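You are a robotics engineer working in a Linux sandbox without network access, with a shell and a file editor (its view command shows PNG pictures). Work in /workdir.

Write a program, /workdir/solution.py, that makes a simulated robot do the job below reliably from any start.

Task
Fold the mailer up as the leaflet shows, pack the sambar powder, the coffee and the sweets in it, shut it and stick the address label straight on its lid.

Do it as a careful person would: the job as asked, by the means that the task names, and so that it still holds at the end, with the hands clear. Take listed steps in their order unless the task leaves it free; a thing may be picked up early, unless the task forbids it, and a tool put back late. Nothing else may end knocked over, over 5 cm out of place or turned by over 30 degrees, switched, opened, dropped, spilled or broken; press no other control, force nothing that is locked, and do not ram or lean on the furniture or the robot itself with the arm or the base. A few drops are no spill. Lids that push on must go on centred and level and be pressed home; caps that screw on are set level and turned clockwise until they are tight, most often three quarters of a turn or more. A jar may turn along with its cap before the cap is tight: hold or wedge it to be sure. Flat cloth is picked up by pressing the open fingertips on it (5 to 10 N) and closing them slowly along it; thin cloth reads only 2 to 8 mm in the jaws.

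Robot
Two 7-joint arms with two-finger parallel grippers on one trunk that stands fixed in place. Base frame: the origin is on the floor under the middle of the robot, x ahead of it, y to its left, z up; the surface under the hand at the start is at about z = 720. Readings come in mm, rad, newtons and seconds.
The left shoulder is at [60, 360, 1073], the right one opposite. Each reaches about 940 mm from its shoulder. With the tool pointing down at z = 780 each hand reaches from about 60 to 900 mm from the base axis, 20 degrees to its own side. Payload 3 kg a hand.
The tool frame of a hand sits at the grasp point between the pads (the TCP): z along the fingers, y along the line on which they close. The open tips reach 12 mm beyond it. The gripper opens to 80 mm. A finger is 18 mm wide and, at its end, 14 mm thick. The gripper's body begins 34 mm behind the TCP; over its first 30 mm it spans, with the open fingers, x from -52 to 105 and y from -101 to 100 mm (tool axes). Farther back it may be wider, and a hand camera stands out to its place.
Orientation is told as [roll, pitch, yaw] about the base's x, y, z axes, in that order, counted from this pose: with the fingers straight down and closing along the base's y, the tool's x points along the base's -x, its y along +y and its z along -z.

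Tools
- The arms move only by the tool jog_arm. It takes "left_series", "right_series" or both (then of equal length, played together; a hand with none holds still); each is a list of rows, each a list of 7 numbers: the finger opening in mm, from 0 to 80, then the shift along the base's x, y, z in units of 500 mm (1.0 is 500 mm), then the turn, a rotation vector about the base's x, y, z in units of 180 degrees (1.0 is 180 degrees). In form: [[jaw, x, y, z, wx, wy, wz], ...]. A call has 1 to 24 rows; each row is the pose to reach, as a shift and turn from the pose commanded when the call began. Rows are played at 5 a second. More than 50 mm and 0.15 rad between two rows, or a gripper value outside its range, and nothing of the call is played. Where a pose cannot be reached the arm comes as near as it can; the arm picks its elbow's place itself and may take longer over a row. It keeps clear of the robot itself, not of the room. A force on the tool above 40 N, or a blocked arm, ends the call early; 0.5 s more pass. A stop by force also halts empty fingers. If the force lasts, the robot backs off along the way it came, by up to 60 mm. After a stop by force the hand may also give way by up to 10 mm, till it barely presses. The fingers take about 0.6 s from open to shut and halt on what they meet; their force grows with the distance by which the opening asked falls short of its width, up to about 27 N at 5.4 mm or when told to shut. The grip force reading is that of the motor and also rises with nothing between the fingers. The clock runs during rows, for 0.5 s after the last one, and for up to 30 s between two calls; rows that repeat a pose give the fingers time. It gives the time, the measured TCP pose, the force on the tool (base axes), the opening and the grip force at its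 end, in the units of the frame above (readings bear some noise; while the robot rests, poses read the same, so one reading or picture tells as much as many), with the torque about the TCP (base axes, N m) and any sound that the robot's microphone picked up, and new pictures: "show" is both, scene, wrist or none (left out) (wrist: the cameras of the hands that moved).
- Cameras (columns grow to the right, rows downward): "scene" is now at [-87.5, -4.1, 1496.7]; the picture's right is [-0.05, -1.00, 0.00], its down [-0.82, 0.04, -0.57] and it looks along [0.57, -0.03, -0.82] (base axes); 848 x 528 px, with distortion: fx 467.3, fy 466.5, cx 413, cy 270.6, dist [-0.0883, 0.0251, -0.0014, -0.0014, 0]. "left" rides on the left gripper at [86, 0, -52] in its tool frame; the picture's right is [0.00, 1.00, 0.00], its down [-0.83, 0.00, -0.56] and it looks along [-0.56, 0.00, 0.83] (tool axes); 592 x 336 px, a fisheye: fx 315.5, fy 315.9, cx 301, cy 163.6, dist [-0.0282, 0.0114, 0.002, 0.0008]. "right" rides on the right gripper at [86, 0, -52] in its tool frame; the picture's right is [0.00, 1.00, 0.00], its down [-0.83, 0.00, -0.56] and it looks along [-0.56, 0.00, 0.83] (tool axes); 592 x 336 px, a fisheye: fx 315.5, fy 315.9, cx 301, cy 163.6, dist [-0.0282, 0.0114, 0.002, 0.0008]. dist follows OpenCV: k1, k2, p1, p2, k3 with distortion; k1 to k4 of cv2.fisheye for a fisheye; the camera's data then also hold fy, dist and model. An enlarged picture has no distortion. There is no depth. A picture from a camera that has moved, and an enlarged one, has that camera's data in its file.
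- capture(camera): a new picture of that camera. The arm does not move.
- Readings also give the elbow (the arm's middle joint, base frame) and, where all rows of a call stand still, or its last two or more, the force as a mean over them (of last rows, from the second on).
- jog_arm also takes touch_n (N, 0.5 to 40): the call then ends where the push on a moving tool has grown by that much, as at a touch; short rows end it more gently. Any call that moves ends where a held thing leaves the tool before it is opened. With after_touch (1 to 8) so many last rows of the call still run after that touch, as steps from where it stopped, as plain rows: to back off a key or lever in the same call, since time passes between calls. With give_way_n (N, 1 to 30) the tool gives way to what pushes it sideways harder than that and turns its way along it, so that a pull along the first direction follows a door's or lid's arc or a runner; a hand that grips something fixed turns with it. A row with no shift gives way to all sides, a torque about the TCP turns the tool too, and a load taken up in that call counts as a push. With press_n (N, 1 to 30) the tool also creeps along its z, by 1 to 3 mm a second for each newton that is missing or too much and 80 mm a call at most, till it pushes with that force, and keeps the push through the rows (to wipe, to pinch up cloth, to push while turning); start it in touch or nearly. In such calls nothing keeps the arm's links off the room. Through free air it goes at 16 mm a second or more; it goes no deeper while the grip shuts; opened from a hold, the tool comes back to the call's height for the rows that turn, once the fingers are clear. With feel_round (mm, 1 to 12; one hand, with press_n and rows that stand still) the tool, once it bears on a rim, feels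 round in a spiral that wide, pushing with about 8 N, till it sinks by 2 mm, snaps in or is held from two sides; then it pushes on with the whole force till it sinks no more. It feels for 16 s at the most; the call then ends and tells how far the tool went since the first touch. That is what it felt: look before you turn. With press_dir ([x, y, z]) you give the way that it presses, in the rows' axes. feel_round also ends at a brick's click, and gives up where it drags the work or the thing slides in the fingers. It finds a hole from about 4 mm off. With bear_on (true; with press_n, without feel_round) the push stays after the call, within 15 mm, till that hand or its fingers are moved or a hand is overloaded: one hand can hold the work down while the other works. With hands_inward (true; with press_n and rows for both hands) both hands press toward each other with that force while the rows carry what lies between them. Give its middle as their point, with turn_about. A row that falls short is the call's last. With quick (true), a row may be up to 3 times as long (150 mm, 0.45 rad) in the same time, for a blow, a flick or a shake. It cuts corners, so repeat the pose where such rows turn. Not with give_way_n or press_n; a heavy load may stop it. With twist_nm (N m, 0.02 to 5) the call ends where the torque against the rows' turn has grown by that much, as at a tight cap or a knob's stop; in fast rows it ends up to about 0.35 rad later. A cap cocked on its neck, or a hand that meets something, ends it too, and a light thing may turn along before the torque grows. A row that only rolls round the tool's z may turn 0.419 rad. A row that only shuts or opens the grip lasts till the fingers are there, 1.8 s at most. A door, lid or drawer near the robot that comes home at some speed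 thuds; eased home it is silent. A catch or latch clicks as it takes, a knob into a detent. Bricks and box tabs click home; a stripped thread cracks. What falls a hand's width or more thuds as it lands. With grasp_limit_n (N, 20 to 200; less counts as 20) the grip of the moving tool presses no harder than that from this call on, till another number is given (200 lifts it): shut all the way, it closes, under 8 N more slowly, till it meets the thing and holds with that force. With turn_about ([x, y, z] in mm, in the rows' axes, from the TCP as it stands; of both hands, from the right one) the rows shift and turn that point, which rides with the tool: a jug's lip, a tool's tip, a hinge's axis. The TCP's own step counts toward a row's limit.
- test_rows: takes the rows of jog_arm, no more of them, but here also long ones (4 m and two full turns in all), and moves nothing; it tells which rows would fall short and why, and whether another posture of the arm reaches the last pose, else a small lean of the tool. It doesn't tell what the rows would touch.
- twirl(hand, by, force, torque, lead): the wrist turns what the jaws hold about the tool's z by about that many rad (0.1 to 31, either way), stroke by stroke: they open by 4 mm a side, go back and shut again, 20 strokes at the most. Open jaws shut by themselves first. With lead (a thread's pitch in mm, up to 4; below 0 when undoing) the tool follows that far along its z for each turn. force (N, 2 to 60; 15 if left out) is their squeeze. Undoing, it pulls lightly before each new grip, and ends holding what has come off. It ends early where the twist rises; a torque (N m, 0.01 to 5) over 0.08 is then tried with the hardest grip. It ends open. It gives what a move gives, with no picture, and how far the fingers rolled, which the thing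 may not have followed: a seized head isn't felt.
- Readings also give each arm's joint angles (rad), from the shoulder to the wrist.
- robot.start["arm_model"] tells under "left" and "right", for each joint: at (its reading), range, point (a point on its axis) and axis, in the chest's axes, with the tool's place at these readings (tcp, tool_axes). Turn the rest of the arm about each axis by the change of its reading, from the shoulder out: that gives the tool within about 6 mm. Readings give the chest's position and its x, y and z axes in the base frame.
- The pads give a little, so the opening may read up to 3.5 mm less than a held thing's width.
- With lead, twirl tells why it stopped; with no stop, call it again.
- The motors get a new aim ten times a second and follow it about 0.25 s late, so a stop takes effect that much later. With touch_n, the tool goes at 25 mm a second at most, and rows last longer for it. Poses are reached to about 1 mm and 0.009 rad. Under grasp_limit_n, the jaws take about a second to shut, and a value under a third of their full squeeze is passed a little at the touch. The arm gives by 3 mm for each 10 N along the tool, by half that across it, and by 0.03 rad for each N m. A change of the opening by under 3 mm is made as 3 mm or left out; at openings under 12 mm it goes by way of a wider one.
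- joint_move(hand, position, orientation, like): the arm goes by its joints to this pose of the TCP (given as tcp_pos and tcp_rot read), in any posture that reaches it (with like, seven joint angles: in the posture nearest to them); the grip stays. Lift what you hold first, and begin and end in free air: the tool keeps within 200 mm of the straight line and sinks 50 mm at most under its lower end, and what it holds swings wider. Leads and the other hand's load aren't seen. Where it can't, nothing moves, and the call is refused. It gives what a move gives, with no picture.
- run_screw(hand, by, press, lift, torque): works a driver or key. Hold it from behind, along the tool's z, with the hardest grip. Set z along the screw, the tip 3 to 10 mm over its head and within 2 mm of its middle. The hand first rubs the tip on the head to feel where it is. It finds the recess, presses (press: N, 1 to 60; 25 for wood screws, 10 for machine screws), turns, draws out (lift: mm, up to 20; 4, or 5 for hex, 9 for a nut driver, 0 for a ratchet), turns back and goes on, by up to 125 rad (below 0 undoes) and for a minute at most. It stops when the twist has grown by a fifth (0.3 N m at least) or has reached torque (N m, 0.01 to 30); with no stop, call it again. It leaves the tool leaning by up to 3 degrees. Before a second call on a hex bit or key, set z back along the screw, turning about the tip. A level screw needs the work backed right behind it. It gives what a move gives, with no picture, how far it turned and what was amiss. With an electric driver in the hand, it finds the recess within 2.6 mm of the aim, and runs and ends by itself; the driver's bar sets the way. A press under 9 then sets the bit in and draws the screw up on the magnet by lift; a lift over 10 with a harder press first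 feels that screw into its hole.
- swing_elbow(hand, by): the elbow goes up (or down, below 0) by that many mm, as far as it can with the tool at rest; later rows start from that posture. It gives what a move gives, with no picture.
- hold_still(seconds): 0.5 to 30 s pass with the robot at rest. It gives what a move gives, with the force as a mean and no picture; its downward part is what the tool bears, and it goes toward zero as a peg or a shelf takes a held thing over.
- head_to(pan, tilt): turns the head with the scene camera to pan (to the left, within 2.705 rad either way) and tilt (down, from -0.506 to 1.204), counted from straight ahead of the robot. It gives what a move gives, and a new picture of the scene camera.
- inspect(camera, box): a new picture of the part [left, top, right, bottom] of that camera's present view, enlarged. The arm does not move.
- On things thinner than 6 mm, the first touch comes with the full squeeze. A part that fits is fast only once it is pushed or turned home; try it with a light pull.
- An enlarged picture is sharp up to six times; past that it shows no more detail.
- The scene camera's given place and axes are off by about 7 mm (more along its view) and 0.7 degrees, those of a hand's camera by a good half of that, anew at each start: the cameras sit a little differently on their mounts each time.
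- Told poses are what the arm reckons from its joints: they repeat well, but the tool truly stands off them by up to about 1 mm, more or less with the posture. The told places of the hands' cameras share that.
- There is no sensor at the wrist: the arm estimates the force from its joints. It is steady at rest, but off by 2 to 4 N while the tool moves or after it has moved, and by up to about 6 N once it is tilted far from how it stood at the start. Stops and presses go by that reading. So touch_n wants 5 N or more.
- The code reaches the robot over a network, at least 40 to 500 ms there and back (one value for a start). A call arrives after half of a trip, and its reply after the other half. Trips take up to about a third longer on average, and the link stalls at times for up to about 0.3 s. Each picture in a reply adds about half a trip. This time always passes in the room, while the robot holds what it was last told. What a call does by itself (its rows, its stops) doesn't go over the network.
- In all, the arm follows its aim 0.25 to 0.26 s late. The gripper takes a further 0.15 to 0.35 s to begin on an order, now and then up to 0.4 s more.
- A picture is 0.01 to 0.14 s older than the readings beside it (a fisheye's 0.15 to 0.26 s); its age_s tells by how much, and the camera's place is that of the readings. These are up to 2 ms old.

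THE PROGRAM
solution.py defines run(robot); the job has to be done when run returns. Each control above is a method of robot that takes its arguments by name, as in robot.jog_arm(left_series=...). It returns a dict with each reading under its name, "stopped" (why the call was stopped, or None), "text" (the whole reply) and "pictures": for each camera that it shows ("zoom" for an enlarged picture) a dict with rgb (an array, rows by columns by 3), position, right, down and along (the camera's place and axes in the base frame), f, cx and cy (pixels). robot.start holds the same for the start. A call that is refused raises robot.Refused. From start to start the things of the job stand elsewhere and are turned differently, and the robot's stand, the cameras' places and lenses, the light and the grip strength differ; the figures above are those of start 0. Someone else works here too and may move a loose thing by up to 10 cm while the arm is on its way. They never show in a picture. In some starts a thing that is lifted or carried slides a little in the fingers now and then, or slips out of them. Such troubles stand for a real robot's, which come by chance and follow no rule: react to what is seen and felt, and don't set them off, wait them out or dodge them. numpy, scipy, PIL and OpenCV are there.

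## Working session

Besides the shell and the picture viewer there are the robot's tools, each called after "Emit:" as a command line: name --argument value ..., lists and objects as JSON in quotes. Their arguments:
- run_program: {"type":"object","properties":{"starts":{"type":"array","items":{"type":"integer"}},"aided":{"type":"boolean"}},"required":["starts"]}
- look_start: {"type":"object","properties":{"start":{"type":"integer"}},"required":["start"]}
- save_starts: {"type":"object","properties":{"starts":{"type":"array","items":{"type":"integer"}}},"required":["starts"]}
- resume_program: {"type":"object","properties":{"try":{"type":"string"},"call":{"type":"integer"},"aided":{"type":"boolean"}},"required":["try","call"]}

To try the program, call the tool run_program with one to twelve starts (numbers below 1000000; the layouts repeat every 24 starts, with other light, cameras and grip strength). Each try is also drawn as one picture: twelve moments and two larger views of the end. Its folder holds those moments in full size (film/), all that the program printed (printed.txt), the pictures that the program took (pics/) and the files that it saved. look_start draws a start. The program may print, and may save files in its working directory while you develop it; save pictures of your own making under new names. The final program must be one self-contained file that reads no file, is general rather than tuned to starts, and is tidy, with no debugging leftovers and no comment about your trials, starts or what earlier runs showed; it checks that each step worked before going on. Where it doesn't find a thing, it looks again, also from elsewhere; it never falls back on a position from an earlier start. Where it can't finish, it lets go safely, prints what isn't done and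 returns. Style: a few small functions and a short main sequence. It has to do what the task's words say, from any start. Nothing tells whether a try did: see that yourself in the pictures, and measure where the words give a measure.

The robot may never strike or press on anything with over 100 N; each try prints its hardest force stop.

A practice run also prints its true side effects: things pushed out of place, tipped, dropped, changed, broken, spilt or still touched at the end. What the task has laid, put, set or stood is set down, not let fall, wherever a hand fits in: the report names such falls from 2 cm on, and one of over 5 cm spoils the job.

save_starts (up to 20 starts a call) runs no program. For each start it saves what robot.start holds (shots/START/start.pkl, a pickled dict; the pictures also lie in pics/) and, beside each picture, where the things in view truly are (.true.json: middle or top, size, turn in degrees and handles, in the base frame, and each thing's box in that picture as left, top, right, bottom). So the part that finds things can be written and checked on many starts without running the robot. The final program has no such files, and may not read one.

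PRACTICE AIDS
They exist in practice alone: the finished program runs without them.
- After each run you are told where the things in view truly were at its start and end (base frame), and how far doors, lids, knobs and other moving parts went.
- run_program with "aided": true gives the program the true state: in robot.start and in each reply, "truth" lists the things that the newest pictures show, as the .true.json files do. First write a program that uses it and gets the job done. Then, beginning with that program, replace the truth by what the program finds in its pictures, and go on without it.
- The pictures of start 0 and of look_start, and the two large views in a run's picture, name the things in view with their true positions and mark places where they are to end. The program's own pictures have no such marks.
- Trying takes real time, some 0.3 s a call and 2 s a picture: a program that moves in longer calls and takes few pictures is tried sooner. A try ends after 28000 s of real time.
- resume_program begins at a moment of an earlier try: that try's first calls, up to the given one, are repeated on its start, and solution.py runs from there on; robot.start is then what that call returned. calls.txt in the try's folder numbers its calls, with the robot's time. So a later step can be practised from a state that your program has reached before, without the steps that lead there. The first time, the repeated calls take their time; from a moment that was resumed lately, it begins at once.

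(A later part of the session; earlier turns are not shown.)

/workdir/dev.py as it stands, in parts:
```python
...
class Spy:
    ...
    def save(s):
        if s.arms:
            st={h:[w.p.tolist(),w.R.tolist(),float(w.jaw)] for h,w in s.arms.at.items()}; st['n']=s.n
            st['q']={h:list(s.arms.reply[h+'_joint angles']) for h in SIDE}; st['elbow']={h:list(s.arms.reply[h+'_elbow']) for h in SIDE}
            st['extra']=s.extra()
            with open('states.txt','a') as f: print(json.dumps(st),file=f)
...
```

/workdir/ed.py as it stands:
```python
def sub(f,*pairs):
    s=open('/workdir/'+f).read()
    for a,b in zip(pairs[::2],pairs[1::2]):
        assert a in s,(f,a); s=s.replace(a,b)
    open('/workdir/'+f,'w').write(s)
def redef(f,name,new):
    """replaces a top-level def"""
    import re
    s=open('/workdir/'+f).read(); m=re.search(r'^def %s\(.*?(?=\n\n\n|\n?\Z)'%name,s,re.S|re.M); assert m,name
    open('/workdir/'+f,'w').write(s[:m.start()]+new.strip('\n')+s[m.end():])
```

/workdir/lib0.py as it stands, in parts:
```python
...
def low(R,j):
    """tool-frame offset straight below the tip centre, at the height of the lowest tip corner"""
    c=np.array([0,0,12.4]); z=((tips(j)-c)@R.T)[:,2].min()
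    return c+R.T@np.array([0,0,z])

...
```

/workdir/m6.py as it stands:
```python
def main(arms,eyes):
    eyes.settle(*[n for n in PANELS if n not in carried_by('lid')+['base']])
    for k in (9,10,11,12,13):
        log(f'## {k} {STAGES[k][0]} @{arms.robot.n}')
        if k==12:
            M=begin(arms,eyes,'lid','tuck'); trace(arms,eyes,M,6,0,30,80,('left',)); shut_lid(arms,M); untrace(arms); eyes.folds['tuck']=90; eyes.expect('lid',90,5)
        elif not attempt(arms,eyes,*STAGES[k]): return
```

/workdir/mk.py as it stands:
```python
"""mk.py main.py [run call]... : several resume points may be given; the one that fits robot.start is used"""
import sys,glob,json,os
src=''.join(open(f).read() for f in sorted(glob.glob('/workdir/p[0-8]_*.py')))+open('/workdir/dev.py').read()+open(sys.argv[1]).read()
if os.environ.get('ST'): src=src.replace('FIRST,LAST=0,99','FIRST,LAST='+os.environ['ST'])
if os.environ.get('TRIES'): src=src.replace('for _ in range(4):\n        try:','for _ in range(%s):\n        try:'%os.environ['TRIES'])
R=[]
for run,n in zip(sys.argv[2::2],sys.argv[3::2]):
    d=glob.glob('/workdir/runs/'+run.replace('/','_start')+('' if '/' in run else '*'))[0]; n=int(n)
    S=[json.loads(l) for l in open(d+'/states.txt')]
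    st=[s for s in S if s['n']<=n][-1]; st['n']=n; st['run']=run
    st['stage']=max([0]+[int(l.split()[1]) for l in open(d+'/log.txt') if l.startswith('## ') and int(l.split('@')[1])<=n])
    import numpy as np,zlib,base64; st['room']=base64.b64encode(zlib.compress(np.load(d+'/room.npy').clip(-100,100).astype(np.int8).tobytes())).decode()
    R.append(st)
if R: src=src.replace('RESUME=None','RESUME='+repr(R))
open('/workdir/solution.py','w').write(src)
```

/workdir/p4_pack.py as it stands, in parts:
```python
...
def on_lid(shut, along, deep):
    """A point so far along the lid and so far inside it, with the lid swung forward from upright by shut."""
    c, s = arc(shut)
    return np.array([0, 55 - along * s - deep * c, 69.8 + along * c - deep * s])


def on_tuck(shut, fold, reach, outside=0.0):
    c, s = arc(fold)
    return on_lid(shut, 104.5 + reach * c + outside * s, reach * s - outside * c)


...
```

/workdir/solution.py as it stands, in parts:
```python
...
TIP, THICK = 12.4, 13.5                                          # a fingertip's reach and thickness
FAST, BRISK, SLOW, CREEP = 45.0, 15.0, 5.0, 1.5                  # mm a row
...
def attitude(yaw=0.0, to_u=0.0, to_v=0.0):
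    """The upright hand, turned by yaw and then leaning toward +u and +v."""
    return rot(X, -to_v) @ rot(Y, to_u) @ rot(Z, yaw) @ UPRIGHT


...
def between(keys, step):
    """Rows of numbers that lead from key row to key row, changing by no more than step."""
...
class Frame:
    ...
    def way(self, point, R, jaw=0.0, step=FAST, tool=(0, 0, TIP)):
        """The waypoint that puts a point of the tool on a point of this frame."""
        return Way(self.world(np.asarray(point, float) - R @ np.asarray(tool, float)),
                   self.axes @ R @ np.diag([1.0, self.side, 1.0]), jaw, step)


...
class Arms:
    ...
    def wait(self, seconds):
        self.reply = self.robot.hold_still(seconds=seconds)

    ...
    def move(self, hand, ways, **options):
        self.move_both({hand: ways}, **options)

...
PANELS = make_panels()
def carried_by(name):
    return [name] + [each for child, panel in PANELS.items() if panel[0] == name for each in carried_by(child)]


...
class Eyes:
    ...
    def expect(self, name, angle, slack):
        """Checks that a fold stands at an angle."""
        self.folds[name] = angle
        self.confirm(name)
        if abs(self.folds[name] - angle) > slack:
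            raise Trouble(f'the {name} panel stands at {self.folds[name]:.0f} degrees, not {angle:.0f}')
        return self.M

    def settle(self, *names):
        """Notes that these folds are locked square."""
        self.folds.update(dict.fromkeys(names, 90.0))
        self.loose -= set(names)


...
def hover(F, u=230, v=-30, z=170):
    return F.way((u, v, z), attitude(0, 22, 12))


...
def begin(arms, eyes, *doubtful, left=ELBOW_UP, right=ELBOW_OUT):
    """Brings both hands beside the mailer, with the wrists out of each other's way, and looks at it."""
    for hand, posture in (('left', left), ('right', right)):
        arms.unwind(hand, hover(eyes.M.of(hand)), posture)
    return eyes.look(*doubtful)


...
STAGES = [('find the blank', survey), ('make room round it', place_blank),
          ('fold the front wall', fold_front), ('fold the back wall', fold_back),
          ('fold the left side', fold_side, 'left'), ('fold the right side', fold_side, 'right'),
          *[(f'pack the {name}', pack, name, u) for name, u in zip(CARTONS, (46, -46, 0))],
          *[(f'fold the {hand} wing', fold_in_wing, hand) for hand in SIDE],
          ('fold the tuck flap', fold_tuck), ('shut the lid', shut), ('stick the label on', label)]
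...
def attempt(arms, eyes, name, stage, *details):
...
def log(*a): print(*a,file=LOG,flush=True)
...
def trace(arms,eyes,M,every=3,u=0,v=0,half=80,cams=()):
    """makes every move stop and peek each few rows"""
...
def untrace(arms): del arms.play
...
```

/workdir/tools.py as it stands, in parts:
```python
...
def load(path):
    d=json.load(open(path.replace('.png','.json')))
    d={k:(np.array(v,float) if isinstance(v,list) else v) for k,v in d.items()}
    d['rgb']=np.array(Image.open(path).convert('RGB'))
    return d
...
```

Emit:
resume_program --try "071_start26" --call 377 --aided true

```text
start 26: the program ran to its end; ended at 893 s after 161 calls; force stops 0; side effects: parcel coffee was dropped, not set down; coffee was let fall 19 cm into its place; picture: runs/076_start26/film.png
truly, at the start (base frame, mm): mailer middle [481.0, 63.0, 721.0], turned -83.0 degrees; sambar powder middle [364.0, 361.0, 738.0], turned 4.0 degrees; mailer inside top [485.0, 63.0, 723.0], turned -83.0 degrees; coffee middle [353.0, 446.0, 738.0], turned 8.0 degrees; sweets middle [342.0, 530.0, 738.0], turned 12.0 degrees; address label middle [490.0, -301.0, 795.0], turned -78.0 degrees; mailer right lid wing middle [667.0, -24.0, 721.0], turned to 0.0 degrees (shut 90.0, open 0.0); mailer right back ear middle [581.0, -40.0, 721.0], turned to 0.0 degrees (shut 90.0, open 0.0); mailer lid middle [655.0, 83.0, 721.0], turned to -0.0 degrees (shut 90.0, open 0.0); mailer back wall middle [569.0, 73.0, 721.0], turned to -0.0 degrees (shut 90.0, open 0.0); mailer right outer wall middle [496.0, -64.0, 721.0], turned to -0.0 degrees (shut 90.0, open 0.0); parcel goods board middle [353.0, 446.0, 724.0], turned 8.0 degrees; mailer right wall top middle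 [500.0, -102.0, 721.0], turned to 0.0 degrees (shut 90.0, open 0.0); mailer tuck flap middle [738.0, 92.0, 721.0], turned to -0.0 degrees (shut 90.0, open 0.0); mailer right inner wall middle [504.0, -139.0, 721.0], turned to 0.0 degrees (shut 90.0, open 0.0); mailer left lid wing middle [643.0, 190.0, 721.0], turned to 0.0 degrees (shut 90.0, open 0.0)
truly, at the end (base frame, mm): mailer middle [491.0, -30.0, 721.0], turned -90.0 degrees; sambar powder middle [483.0, -75.0, 732.0], turned 0.0 degrees; coffee middle [419.0, 341.0, 751.0], turned -23.0 degrees; sweets middle [490.0, -29.0, 732.0], turned 0.0 degrees; address label middle [490.0, -301.0, 795.0], turned -78.0 degrees; label feeder middle [530.0, -292.0, 757.0], turned -78.0 degrees; mailer left wall top middle [490.0, 60.0, 791.0], turned to 80.5 degrees (shut 90.0, open 0.0); mailer left lid wing middle [486.0, 51.0, 802.0], turned to 93.4 degrees (shut 90.0, open 0.0); mailer right wall top middle [491.0, -120.0, 790.0], turned to 93.8 degrees (shut 90.0, open 0.0); mailer right lid wing middle [487.0, -110.0, 802.0], turned to 93.5 degrees (shut 90.0, open 0.0); mailer left outer wall middle [490.0, 64.0, 756.0], turned to 89.7 degrees (shut 90.0, open 0.0); mailer right outer wall middle [491.0, -123.0, 756.0], turned to 89.6 degrees (shut 90.0, open 0.0); mailer left front ear middle [460.0, 60.0, 755.0], turned to 89.5 degrees (shut 90.0, open 0.0); mailer left inner wall middle [490.0, 57.0, 758.0], turned to 98.8 degrees (shut 90.0, open 0.0); mailer right front ear middle [461.0, -120.0, 755.0], turned to 89.5 degrees (shut 90.0, open 0.0); mailer right inner wall middle [491.0, -116.0, 756.0], turned to 85.6 degrees (shut 90.0, open 0.0)
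truly, parts that move: mailer right lid wing turns from 90 (shut) to 0 (open) degrees: 0 at the start, 0 to 158.4 on the way, 93.5 at the end; mailer right back ear turns from 90 (shut) to 0 (open) degrees: 0 at the start, 0 to 89.5 on the way, 89.5 at the end; mailer lid turns from 90 (shut) to 0 (open) degrees: -0 at the start, -1.8 to 83.3 on the way, 51.3 at the end; mailer back wall turns from 90 (shut) to 0 (open) degrees: -0 at the start, -0 to 91.1 on the way, 91.1 at the end; mailer right outer wall turns from 90 (shut) to 0 (open) degrees: -0 at the start, -0 to 89.6 on the way, 89.6 at the end; mailer right wall top turns from 90 (shut) to 0 (open) degrees: 0 at the start, 0 to 93.9 on the way, 93.8 at the end; mailer tuck flap turns from 90 (shut) to 0 (open) degrees: -0 at the start, -0 to 118 on the way, 65.7 at the end; mailer right inner wall turns from 90 (shut) to 0 (open) degrees: 0 at the start, 0 to 85.6 on the way, 85.6 at the end
```

```bash
cd /workdir && ./lg 076 | cut -c1-200; ls runs/076_start26/pics | wc -l; cat mv.py
```

```text
== 076_start26
## 9 fold the right wing @379
[389] RW t=681 Q0.90 M(490 -31 -90) RT=90 LT=90 LI=90
[396] ? t=692 Q0.69 M(490 -31 -90)
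[408] ?RW t=724 Q0.89 M(491 -30 -90) ERR(-0.5 -1.9 -0.1) RW=93
## 10 fold the left wing @408
[417] LW t=731 Q0.90 M(491 -30 -90) ERR(-0.2 -1.9 -0.1)
[424] ? t=742 Q0.65 M(491 -30 -90)
[436] ?LW t=774 Q0.89 M(492 -30 -90) LW=93
## 11 fold the tuck flap @436
[446] l,t t=785 Q0.89 M(492 -30 -90) ERR(-0.3 -1.6 -0.1)
[456] ?t t=816 Q0.84 M(503 -31 -90) t=45
## 12 shut the lid @456
[466] l,t t=827 Q0.84 M(503 -30 -90)
[469] r[179  42 282] t=833 |r F(2 -0 -1) g79.4 | LLW=95 RLW=94 tuck=46 M(502 -31 721 -90)
[472] r[ 96  46 288] t=836 |r F(2 0 0) g79.4 | LLW=95 RLW=94 tuck=46 M(502 -31 721 -90)
[475] r[ 14  51 296] t=838 |r F(1 -1 1) g79.4 | LLW=95 RLW=94 tuck=46 M(502 -31 721 -90)
[478] r[  0  51 222] t=841 |r F(-0 -2 2) g79.4 | LLW=95 RLW=94 tuck=46 M(502 -31 721 -90)
[481] r[  0  44 171] t=843 |r F(-0 -0 2) g79.4 | LLW=95 RLW=94 lid=3 tuck=47 M(502 -31 721 -90)
[484] r[  0  32 146] t=846 |r F(-0 -2 6) g80.1 | LLW=95 RLW=94 lid=7 tuck=84 M(502 -31 721 -90)
[487] r[  0  34 129] t=847 |r F(1 -3 6) g80.1 | LLW=95 RLW=94 lid=10 tuck=112 M(502 -31 721 -90)
[490] r[  0  27 135] t=850 |r F(0 -1 3) g60.5 | LLW=93 RLW=94 lid=9 tuck=113 M(502 -31 721 -90)
[493] r[  0  16 129] t=852 |r F(-0 1 4) g60.5 | LLW=93 RLW=94 lid=12 tuck=115 M(501 -30 721 -90)
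[496] r[  0  10 125] t=854 |r F(2 1 6) g60.5 | LLW=93 RLW=94 lid=14 tuck=117 M(497 -30 721 -90)
[499] r[  0   1 116] t=857 |r F(-1 2 6) g60.5 | LLW=93 RLW=94 lid=24 tuck=117 M(498 -30 721 -90)
[502] r[  0  -6 106] t=859 |r F(-0 -1 7) g60.5 | LLW=93 RLW=94 lid=36 tuck=117 M(498 -30 721 -90)
[505] r[  0 -11  97] t=861 |r F(-1 1 5) g60.5 | LLW=93 RLW=94 lid=45 tuck=118 M(499 -30 721 -90)
[508] r[  0 -14  85] t=864 |r F(2 1 7) g60.5 | LLW=93 RLW=94 lid=56 tuck=118 M(499 -30 721 -90)
[511] r[  0 -15  83] t=865 |r F(3 0 7) g60.5 | LLW=93 RLW=94 lid=58 tuck=118 M(499 -30 721 -90)
[514] r[  0 -27  93] t=867 |r F(1 2 6) g80.1 | LLW=93 RLW=94 lid=58 tuck=85 M(492 -30 721 -90)
[517] r[  0 -30  79] t=870 |r F(3 -3 9) g79.4 | LLW=93 RLW=94 lid=82 tuck=70 M(492 -30 721 -90)
[520] r[  0 -31  77] t=871 |r F(3 -2 11) g79.4 | LLW=93 RLW=94 lid=83 tuck=66 M(492 -30 721 -90)
[524] r[  0 -31  88] t=882 |r F(1 1 0) g79.8 | LLW=93 RLW=94 lid=70 tuck=66 M(491 -30 721 -90)
[527] r[  0 -31 177] t=884 |r F(2 -1 0) g79.8 | LLW=93 RLW=94 lid=51 tuck=66 M(491 -30 721 -90)
[530] r[115 -30 173] t=887 |r F(0 -0 0) g39.9 | LLW=93 RLW=94 lid=51 tuck=66 M(491 -30 721 -90)
[533] r[230 -30 170] t=889 | LLW=93 RLW=94 M(491 -30 721 -90)
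[538] ?l t=889 Q0.72 M(491 -30 -90) l=54 t=95
TROUBLE the lid panel stands at 54 degrees, not 90
150
import sys
from tools import *
import argparse
a=argparse.ArgumentParser(); a.add_argument('sel',nargs='*'); a.add_argument('-r'); a.add_argument('-c',type=int,default=3); a.add_argument('-w',type=int,default=560); a.add_argument('-o',default='v/a.png'); a.add_argument('-f',action='store_true')
a.add_argument('-n',type=int); a=a.parse_args()
r=glob.glob('/workdir/runs/'+a.r+'*')[0] if a.r else lastrun()
P=sorted(glob.glob(r+('/film/*.png' if a.f else '/pics/*.png')))
if not a.f: P=[p for p in P if not os.path.basename(p).startswith('000')]
if a.n: P=P[-a.n:]
if a.sel:
    Q=[]
    for s in a.sel:
        if ':' in s:
            lo,hi=[int(x) if x else None for x in s.split(':')]; Q+=P[lo:hi]
        else: Q+=[p for p in P if s in os.path.basename(p)]
    P=Q
print(r,[os.path.basename(p) for p in P]); montage(P,a.o,min(a.c,len(P)),a.w)
```

```bash
cd /workdir && ls runs/076_start26/pics | grep png | tr '\n' ' ' | tail -c 1100
```

```text
428_scene.png 435_right.png 437_left.png 438_zoom.png 442_right.png 444_left.png 445_zoom.png 455_right.png 457_left.png 458_zoom.png 464_right.png 466_left.png 467_zoom.png 471_right.png 473_left.png 474_zoom.png 484_right.png 486_left.png 487_zoom.png 494_right.png 496_left.png 497_zoom.png 505_right.png 507_left.png 508_zoom.png 515_right.png 517_left.png 518_zoom.png 520_zoom.png 521_left.png 523_zoom.png 524_left.png 527_zoom.png 528_left.png 530_zoom.png 531_left.png 533_zoom.png 534_left.png 536_zoom.png 537_left.png 539_zoom.png 540_left.png 542_zoom.png 543_left.png 545_zoom.png 546_left.png 548_zoom.png 549_left.png 551_zoom.png 552_left.png 554_zoom.png 555_left.png 557_zoom.png 558_left.png 560_zoom.png 561_left.png 563_zoom.png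 564_left.png 566_zoom.png 567_left.png 569_zoom.png 570_left.png 572_zoom.png 573_left.png 576_zoom.png 577_left.png 580_zoom.png 581_left.png 583_zoom.png 584_left.png 586_zoom.png 587_left.png 589_right.png 591_left.png 592_zoom.png 
```

```bash
cd /workdir && python3 mv.py -r 076 -w 500 -c 3 555_left 558_left 561_left 564_left 567_left 570_left 560_zoom 563_zoom 566_zoom 569_zoom 576_zoom 592_zoom | tail -1 | cut -c1-100
```

```text
/workdir/runs/076_start26 ['555_left.png', '558_left.png', '561_left.png', '564_left.png', '567_left
```

View /workdir/v/a.png

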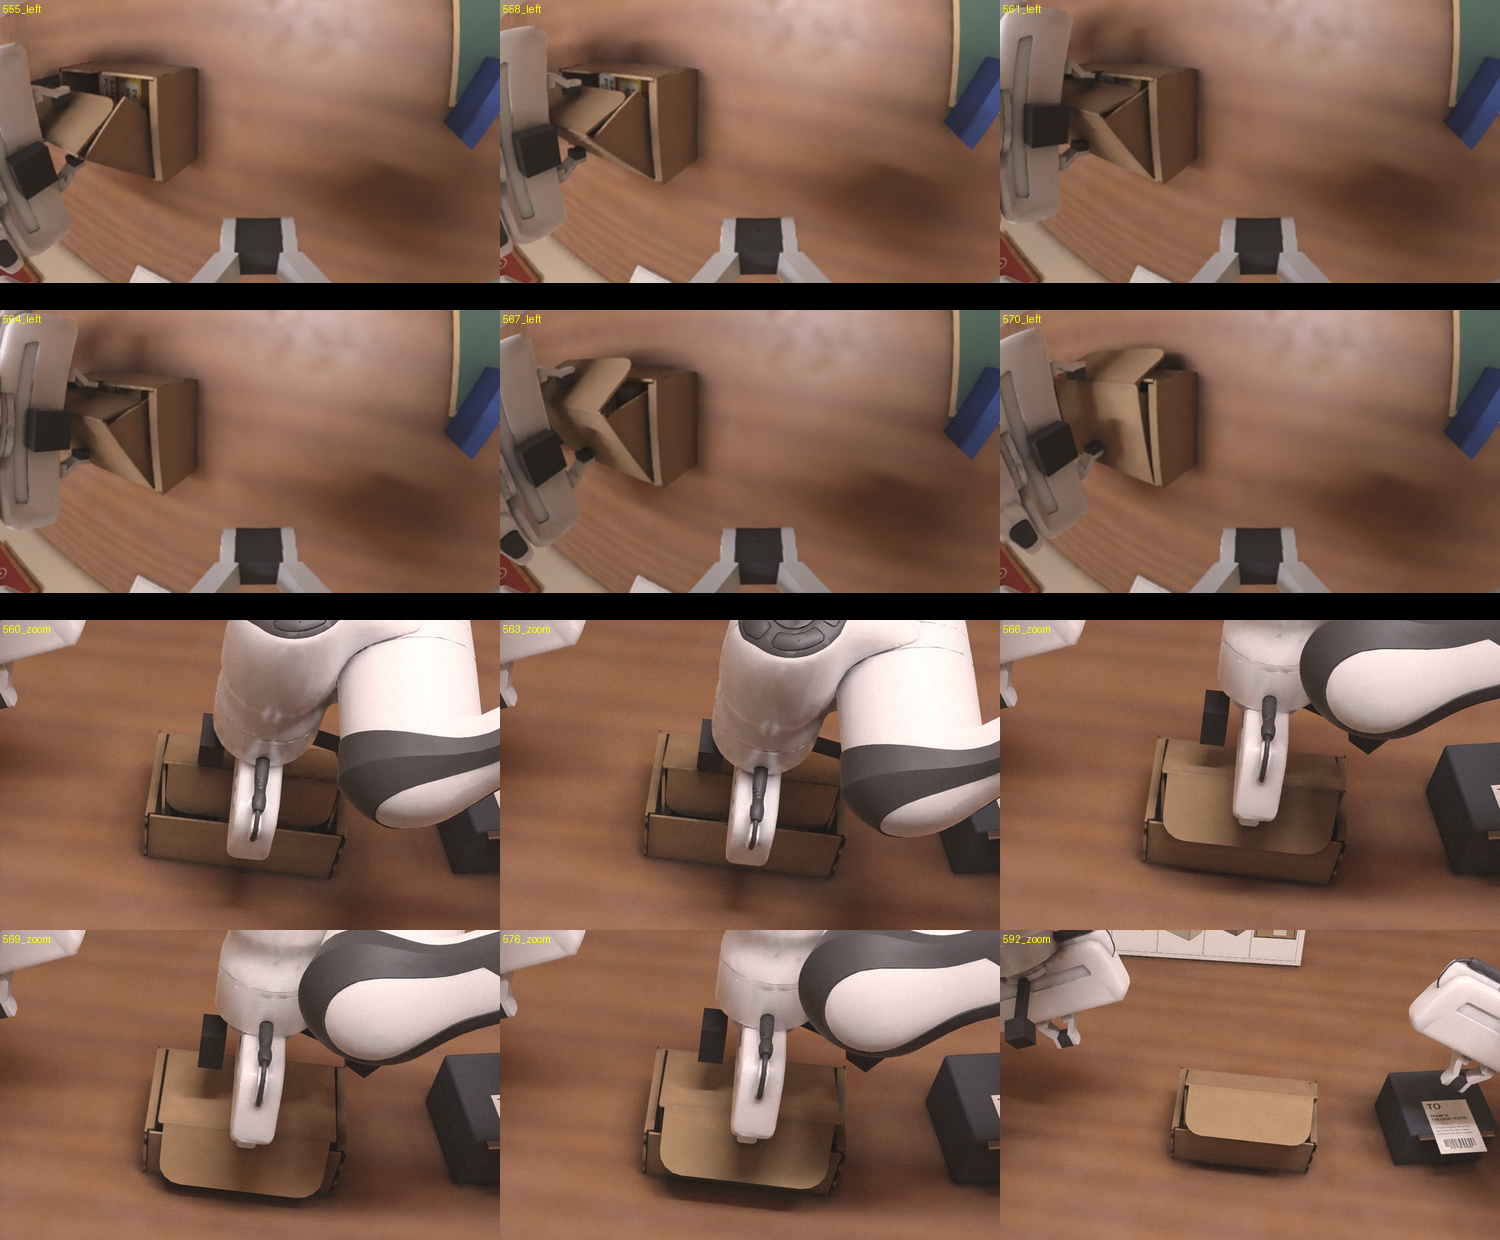

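```bash
cd /workdir && export OMP_NUM_THREADS=1
python3 - <<'EOF'
from ed import *
redef('p4_pack.py','shut_lid','''
def shut_lid(arms, M):
    """Cages lid and tuck flap between the fingers, leads the flap in behind the front wall and presses the lid down."""
    def cage(shut, fold, jaw=None, step=BRISK):
        rear, front = on_lid(shut, 46, -1.5), on_tuck(shut, 111, 42, 1.5)
        lean = np.degrees(np.arctan2(front[2] - rear[2], rear[1] - front[1]))
        jaw = jaw or np.linalg.norm(front - rear)
        return M.way(on_tuck(shut, fold, 42, 1.5), attitude(90, 0, lean), jaw, step, (0, jaw / 2, TIP))

    def push(v, z, lean, jaw, step=CREEP):
        return M.way((0, v, z), attitude(90, 0, lean), jaw, step, (0, -jaw / 2, TIP))

    first = cage(2, 42, 80)
    arms.move('right', [M.way((220, 40, 280), attitude(0, 30), 80), first._replace(p=first.p + 120 * Z), first]
              + [cage(*key, 80) for key in between([(2, 42), (4, 70), (8, 111)], 6)])
    arms.move('right', [cage(8, 111, jaw) for jaw in (74, 68, 63, None)] + [cage(shut, 111) for shut in range(8, 65, 2)])
    arms.move('right', [push(13, 85, -11, 61), push(13, 79, -5, 66), push(12, 75, 0, 70), push(11, 71, 6, 70)])
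    arms.wait(8)
    arms.move('right', [push(11, 86, 6, 70), push(11, 170, 6, 70, 25), hover(M)])
''')
open('m6.py','w').write('''def main(arms,eyes):
    eyes.settle(*[n for n in PANELS if n not in carried_by('lid')+['base']])
    for k in (9,10,11,12,13):
        log(f'## {k} {STAGES[k][0]} @{arms.robot.n}')
        if k==12:
            M=begin(arms,eyes,'lid','tuck'); trace(arms,eyes,M,8,0,30,80,('left',)); shut_lid(arms,M); untrace(arms); eyes.folds['tuck']=90; eyes.expect('lid',90,5)
        elif not attempt(arms,eyes,*STAGES[k]): return
''')
EOF
TRIES=1 python3 mk.py m6.py 071/26 377 && python3 -c "import ast;ast.parse(open('solution.py').read())"
```

```text
(no output)
```

Emit:
resume_program --try "071_start26" --call 377 --aided true

```text
start 26: the program ran to its end; ended at 972 s after 193 calls; force stops 0; side effects: parcel coffee was dropped, not set down; coffee was let fall 19 cm into its place; picture: runs/077_start26/film.png
truly, at the start (base frame, mm): mailer middle [481.0, 63.0, 721.0], turned -83.0 degrees; sambar powder middle [364.0, 361.0, 738.0], turned 4.0 degrees; mailer inside top [485.0, 63.0, 723.0], turned -83.0 degrees; coffee middle [353.0, 446.0, 738.0], turned 8.0 degrees; sweets middle [342.0, 530.0, 738.0], turned 12.0 degrees; address label middle [490.0, -301.0, 795.0], turned -78.0 degrees; mailer right lid wing middle [667.0, -24.0, 721.0], turned to 0.0 degrees (shut 90.0, open 0.0); mailer right back ear middle [581.0, -40.0, 721.0], turned to 0.0 degrees (shut 90.0, open 0.0); mailer lid middle [655.0, 83.0, 721.0], turned to -0.0 degrees (shut 90.0, open 0.0); mailer back wall middle [569.0, 73.0, 721.0], turned to -0.0 degrees (shut 90.0, open 0.0); mailer right outer wall middle [496.0, -64.0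, 721.0], turned to -0.0 degrees (shut 90.0, open 0.0); parcel goods board middle [353.0, 446.0, 724.0], turned 8.0 degrees; mailer right wall top middle [500.0, -102.0, 721.0], turned to 0.0 degrees (shut 90.0, open 0.0); mailer tuck flap middle [738.0, 92.0, 721.0], turned to -0.0 degrees (shut 90.0, open 0.0); mailer right inner wall middle [504.0, -139.0, 721.0], turned to 0.0 degrees (shut 90.0, open 0.0); mailer left lid wing middle [643.0, 190.0, 721.0], turned to 0.0 degrees (shut 90.0, open 0.0)
truly, at the end (base frame, mm): mailer middle [501.0, -31.0, 721.0], turned -90.0 degrees; coffee middle [419.0, 341.0, 751.0], turned -23.0 degrees; address label middle [498.0, -52.0, 790.0], turned -90.0 degrees; mailer right wall top middle [502.0, -121.0, 790.0], turned to 93.8 degrees (shut 90.0, open 0.0); label feeder middle [529.0, -293.0, 757.0], turned -77.0 degrees; mailer right front ear middle [472.0, -121.0, 755.0], turned to 89.5 degrees (shut 90.0, open 0.0); mailer right outer wall middle [502.0, -124.0, 756.0], turned to 89.6 degrees (shut 90.0, open 0.0); mailer right lid wing middle [504.0, -111.0, 763.0], turned to 93.8 degrees (shut 90.0, open 0.0); mailer left wall top middle [501.0, 59.0, 791.0], turned to 80.5 degrees (shut 90.0, open 0.0); mailer right inner wall middle [502.0, -117.0, 756.0], turned to 85.6 degrees (shut 90.0, open 0.0); mailer left outer wall middle [501.0, 63.0, 756.0], turned to 89.7 degrees (shut 90.0, open 0.0); mailer left front ear middle [470.0, 59.0, 755.0], turned to 89.5 degrees (shut 90.0, open 0.0); mailer left inner wall middle [501.0, 55.0, 758.0], turned to 98.8 degrees (shut 90.0, open 0.0); mailer left lid wing middle [503.0, 49.0, 763.0], turned to 94.6 degrees (shut 90.0, open 0.0); mailer lid middle [502.0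, -31.0, 788.0], turned to 91.5 degrees (shut 90.0, open 0.0); mailer front wall middle [447.0, -31.0, 756.0], turned to 89.3 degrees (shut 90.0, open 0.0)
truly, parts that move: mailer right lid wing turns from 90 (shut) to 0 (open) degrees: 0 at the start, 0 to 158.7 on the way, 93.8 at the end; mailer right back ear turns from 90 (shut) to 0 (open) degrees: 0 at the start, 0 to 89.5 on the way, 89.5 at the end; mailer lid turns from 90 (shut) to 0 (open) degrees: -0 at the start, -2.1 to 91.5 on the way, 91.5 at the end; mailer back wall turns from 90 (shut) to 0 (open) degrees: -0 at the start, -0 to 91.1 on the way, 91 at the end; mailer right outer wall turns from 90 (shut) to 0 (open) degrees: -0 at the start, -0 to 89.6 on the way, 89.6 at the end; mailer right wall top turns from 90 (shut) to 0 (open) degrees: 0 at the start, 0 to 93.9 on the way, 93.8 at the end; mailer tuck flap turns from 90 (shut) to 0 (open) degrees: -0 at the start, -0 to 118.1 on the way, 88.1 at the end; mailer right inner wall turns from 90 (shut) to 0 (open) degrees: 0 at the start, 0 to 85.6 on the way, 85.6 at the end
```

```bash
cd /workdir && ./lg 077 | cut -c1-200 | tail -n +13 | sed 's/LLW=9. RLW=9. //'
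```

```text
## 12 shut the lid @456
[466] l,t t=826 Q0.84 M(500 -30 -90)
[469] r[151  43 284] t=833 |r F(3 -1 -0) g80.1 | tuck=45 M(499 -30 721 -90)
[472] r[ 41  49 293] t=836 |r F(1 -2 1) g80.1 | tuck=45 M(499 -30 721 -90)
[475] r[  0  51 222] t=839 |r F(1 -1 2) g80.1 | tuck=45 M(499 -30 721 -90)
[478] r[  0  39 164] t=842 |r F(-0 -0 3) g80.1 | lid=5 tuck=55 M(499 -30 721 -90)
[481] r[  0  34 129] t=844 |r F(-0 -2 7) g80.1 | lid=10 tuck=112 M(499 -30 721 -90)
[484] r[  0  20 132] t=847 |r F(1 0 2) g60.2 | lid=10 tuck=114 M(499 -30 721 -90)
[487] r[  0   4 119] t=850 |r F(2 0 7) g60.2 | lid=20 tuck=117 M(495 -30 721 -90)
[490] r[  0  -8 104] t=853 |r F(1 -1 10) g60.5 | lid=38 tuck=117 M(496 -29 721 -90)
[493] r[  0 -14  85] t=856 |r F(1 0 6) g60.5 | lid=56 tuck=118 M(497 -29 721 -90)
[496] r[  0 -15  83] t=857 |r F(2 -0 5) g60.5 | lid=58 tuck=118 M(497 -29 721 -90)
[499] r[  0 -23  75] t=860 |r F(2 2 5) g69.6 | lid=82 tuck=97 M(498 -29 721 -90)
[502] r[  0 -24  75] t=861 |r F(1 -0 5) g69.6 | lid=87 tuck=92 M(498 -29 721 -90)
[506] r[  0 -24  87] t=873 |r F(0 -1 -1) g69.6 | lid=88 tuck=92 M(498 -29 721 -90)
[509] r[ 38 -25 173] t=875 |r F(-0 -1 1) g58.4 | RLW=94 lid=88 tuck=92 M(498 -29 721 -90)
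[512] r[192 -29 170] t=878 |r F(0 -1 1) g11.2 | M(498 -29 721 -90)
[515] r[230 -30 170] t=880 | M(498 -29 721 -90)
[520] ?l t=880 Q0.86 M(498 -29 -90) l=90 t=91
## 13 stick the label on @520
[530]  t=892 Q0.84 M(498 -29 -90)
   [533] addres z75 0.93 err(-0.3 -1.3 0.0) top76
   [536] addres z75 0.95 err(0.7 -0.8 -0.5) top76
```

```bash
cd /workdir && python3 mv.py -r 077 -w 500 -c 3 -n 12 | tail -1 | cut -c1-300
```

```text
/workdir/runs/077_start26 ['587_right.png', '590_right.png', '598_zoom.png', '600_left.png', '602_right.png', '605_zoom.png', '607_left.png', '609_right.png', '611_zoom.png', '613_left.png', '615_right.png', '625_zoom.png']
```

View /workdir/v/a.png

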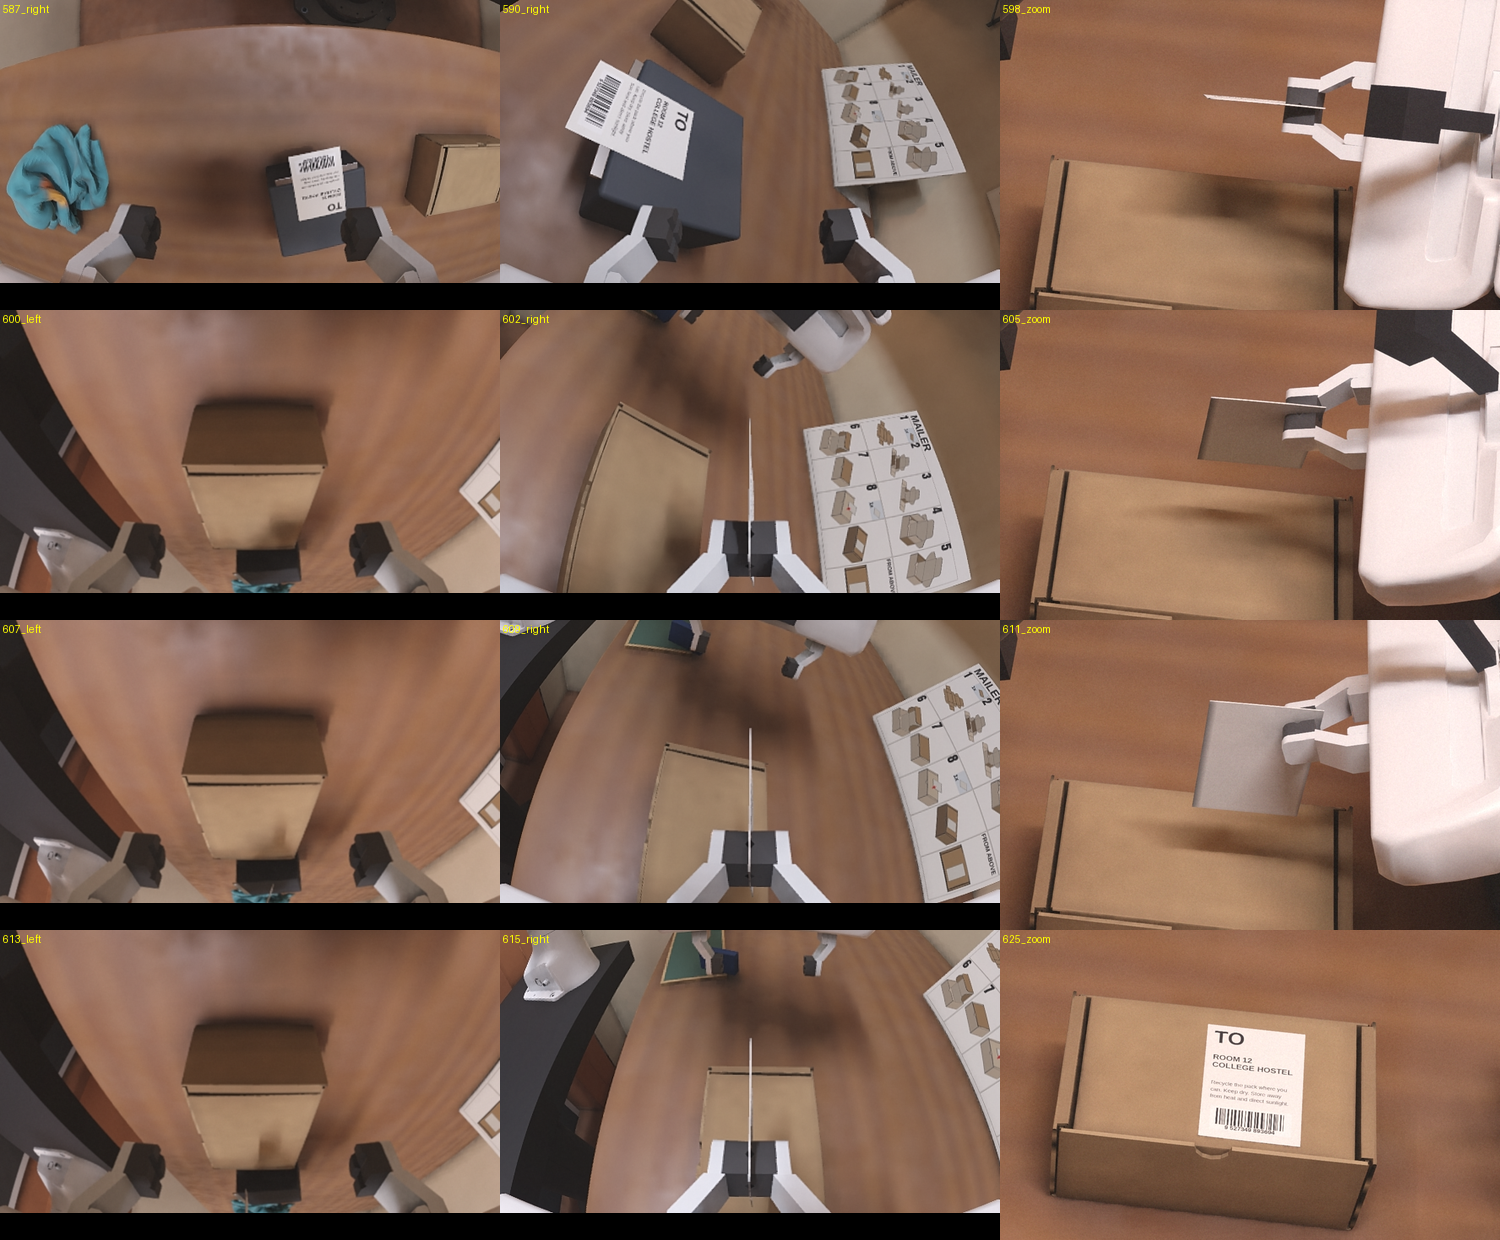

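```bash
cd /workdir && python3 - <<'EOF'
from PIL import Image
a=Image.open('runs/077_start26/pics/602_right.png').crop((370,200,560,336)).resize((760,544),Image.BICUBIC)
b=Image.open('runs/077_start26/pics/590_right.png').crop((380,110,570,246)).resize((760,544),Image.BICUBIC)
c=Image.new('RGB',(1520,544)); c.paste(a,(0,0)); c.paste(b,(760,0)); c.resize((1140,408)).save('v/a.png')
EOF
tail -1 runs/077_start26/truth.txt | python3 -c "
import sys,json
for t in json.loads(sys.stdin.read())['truth']:
    if 'label' in t['name'] or t['name'] in('mailer lid','mailer'): print(t)
" | cut -c1-600; grep -il label start0/pics/*.json; ls runs/077_start26/film | tr '\n' ' '; cat q8.py
```

```text
{'name': 'mailer', 'centre': [501.0, -31.0, 721.0], 'size': [186.0, 108.0, 3.0], 'yaw': -90.0, 'tilt': 0, 'foot_top_z': [720.0, 723.0]}
{'name': 'address label', 'centre': [498.0, -52.0, 790.0], 'size': [60.0, 85.0, 0.0], 'yaw': -90.0, 'tilt': 3, 'foot_top_z': [788.0, 792.0]}
{'name': 'label feeder', 'centre': [529.0, -293.0, 757.0], 'size': [120.0, 118.0, 75.0], 'yaw': -77.0, 'tilt': 0, 'foot_top_z': [720.0, 795.0]}
00_668s.png 01_672s.png 02_672s.png 03_710s.png 04_749s.png 05_795s.png 06_795s.png 07_839s.png 08_883s.png 09_930s.png 10_930s.png 11_972s.png """replays a look offline: q8.py run/start call doubtful..."""
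from vis import *
import sys
def pics_of(run):
    P=sorted(p for p in glob.glob(run+'/pics/*.png')); T=[json.loads(l) for l in open(run+'/truth.txt')]
    return {t['n']:(p,t['truth']) for p,t in zip(P[len(P)-len(T):],T)}
def eyes_at(run,n):
    run='runs/'+run.replace('/','_start'); x=[s for s in map(json.loads,open(run+'/states.txt')) if s['n']<=n-1][-1]['extra']; PP=pics_of(run)
    e=Eyes.__new__(Eyes); e.cameras=cams()
    for k,(er,w) in x['cams'].items(): e.cameras[k].error=np.array(er); e.cameras[k].wood=np.float32(w)
    e.M=Frame(*x['M']); e.folds=x['folds']; e.loose=set(x['loose']); e.PP=PP
    e.V=[view(e.cameras,PP[k][0]) for k in (n,n-3,n-1) if k in PP]; e.views=lambda:e.V
    e.T={t['name']:t for k in (n,n-3,n-1) if k in PP for t in PP[k][1]}
    return e
if __name__=='__main__':
    e=eyes_at(sys.argv[1],int(sys.argv[2])); t=time.time()
    try: e.look(*sys.argv[3:])
    except Trouble as x: print(x)
    print(e.quality,e.M.pose,{k:round(v) for k,v in e.folds.items() if abs(v)>3},time.time()-t)
    show([draw(v,e.M,e.folds) for v in e.V],3,500,300)
```

View /workdir/v/a.png

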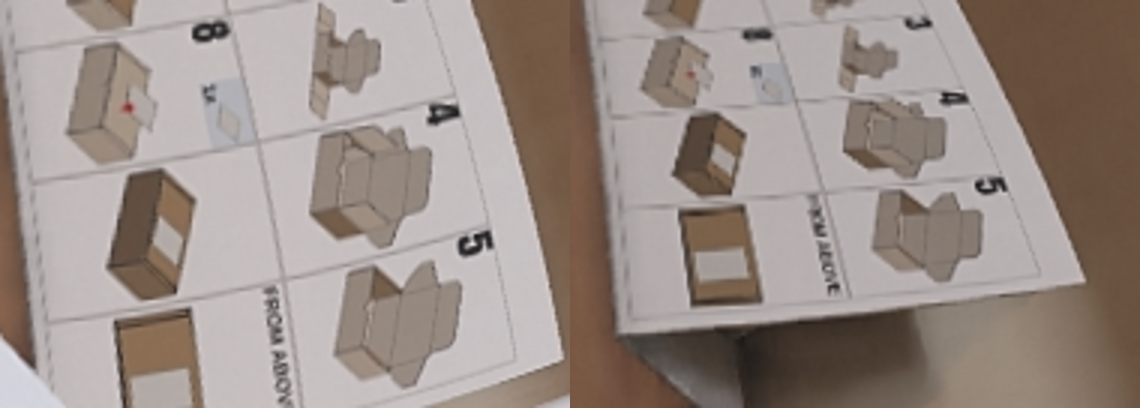

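```bash
cd /workdir && export OMP_NUM_THREADS=1 && sed -n 1,40p vis.py | cut -c1-220 && grep -n "inspect\|jog" runs/077_start26/calls.txt | tail -22 | cut -c1-60 && python3 - <<'EOF'
import glob,json
for s in range(12):
    for f in glob.glob(f'shots/{s}/pics/*.true.json'):
        T=json.load(open(f)); T=T if isinstance(T,list) else T.get('things',T)
        L=[t for t in T if t['name']=='address label']
        if L: print(s,L[0]['centre'],L[0]['yaw'],end=' | '); break
EOF
```

```text
import glob,json,time
from tools import load
from PIL import Image
for f in sorted(glob.glob('/workdir/p[0-8]_*.py')): exec(open(f).read())
def outlines(M, folds):
    poses = panel_poses(folds)
    return [M.world(np.insert(np.array(panel[3], float), 2, 1.5, 1) @ poses[name][0].T + poses[name][1]) for name, panel in PANELS.items()]
def cams(): return {'scene':Camera((7,0.7)),'left':Camera((4,0.4)),'right':Camera((4,0.4))}
def view(C,p): return View(C[p.split('_')[-1][:-4].replace('zoom','scene')],load(p))
def draw(v,M,folds,e=None,s=1.0):
    im=cv2.resize(v.picture['rgb'],None,fx=s,fy=s,interpolation=cv2.INTER_CUBIC)
    for o in outlines(M,folds): cv2.polylines(im,[np.int32(np.clip((v.project(o)+.5)*s-.5,-5000,5000)*16)],True,(0,255,255),1,cv2.LINE_AA,4)
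    if e is not None:
        for p in e.pixels[e.clearness>0.3]: cv2.circle(im,tuple(np.int32(((p+.5)*s-.5)*16)),20,(255,0,255),-1,cv2.LINE_AA,4)
    return im
def show(ims,c=3,w=600,h=350,out='v/a.png'):
    ims=[cv2.resize(i,(w,h),interpolation=cv2.INTER_AREA) for i in ims]; ims+=[np.zeros_like(ims[0])]*(-len(ims)%c)
    Image.fromarray(np.vstack([np.hstack(ims[i:i+c]) for i in range(0,len(ims),c)])).save(out)
np.set_printoptions(precision=2,suppress=True,linewidth=200)
def pname(n):
    n=n.replace('mailer ','')
    return {'front wall':'front','back wall':'back','tuck flap':'tuck'}.get(n,n.replace('lid wing','wing').replace('wall top','top').replace('side wall','outer').replace(' wall',''))
def groups(run):
    """pictures taken in a row, with their truth"""
    P=[p for p in sorted(glob.glob(run+'/pics/*.png'))]; T=[json.loads(l) for l in open(run+'/truth.txt')]
    P=P[len(P)-len(T):]; G=[]; last=-9
    for p,t in zip(P,T):
        if t['n']>last+2 or G[-1][0][-1].endswith('zoom.png'): G.append(([],{}))
        last=t['n']; G[-1][0].append(p); G[-1][1].update({x['name']:x for x in t['truth']})
    return G
def tfolds(T): return {pname(n):t['now'] for n,t in T.items() if 'now' in t}
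def tframe(T,n='mailer'): return Frame(*T[n]['centre'][:2],T[n]['yaw'])
def state(run):
    x=[json.loads(l) for l in open(run+'/states.txt')][-1]['extra']; C=cams()
    for k,(e,w) in x['cams'].items(): C[k].error=np.array(e); C[k].wood=np.float32(w)
    return C,x
def alltruth(run): return {x['name']:x for l in open(run+'/truth.txt') for x in json.loads(l)['truth']}
537:537 909.6 s jog_arm
538:538 912.2 s jog_arm
539:539 917.7 s jog_arm
540:540 918.6 s jog_arm
541:541 921.3 s jog_arm
542:542 924.5 s jog_arm
543:543 925.4 s jog_arm
544:544 925.5 s inspect
549:549 929.7 s jog_arm
550:550 929.8 s inspect
555:555 934.0 s jog_arm
556:556 934.2 s inspect
561:561 940.0 s jog_arm
562:562 943.7 s jog_arm
563:563 947.7 s jog_arm
564:564 951.0 s jog_arm
565:565 953.6 s jog_arm
566:566 959.1 s jog_arm
567:567 964.5 s jog_arm
568:568 967.6 s jog_arm
569:569 971.3 s jog_arm
570:570 971.5 s inspect
0 [454.0, -413.0, 795.0] -104.0 | 1 [531.0, -443.0, 795.0] -75.0 | 2 [490.0, -301.0, 795.0] -78.0 | 3 [338.0, -176.0, 795.0] -120.0 | 4 [429.0, -438.0, 795.0] -84.0 | 5 [505.0, -467.0, 795.0] -46.0 | 6 [356.0, -292.0, 795.0] -71.0 | 7 [337.0, -394.0, 795.0] -111.0 | 8 [441.0, -204.0, 795.0] -112.0 | 9 [410.0, -296.0, 795.0] -67.0 | 10 [507.0, -375.0, 795.0] -99.0 | 11 [451.0, -233.0, 795.0] -107.0 | 
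```

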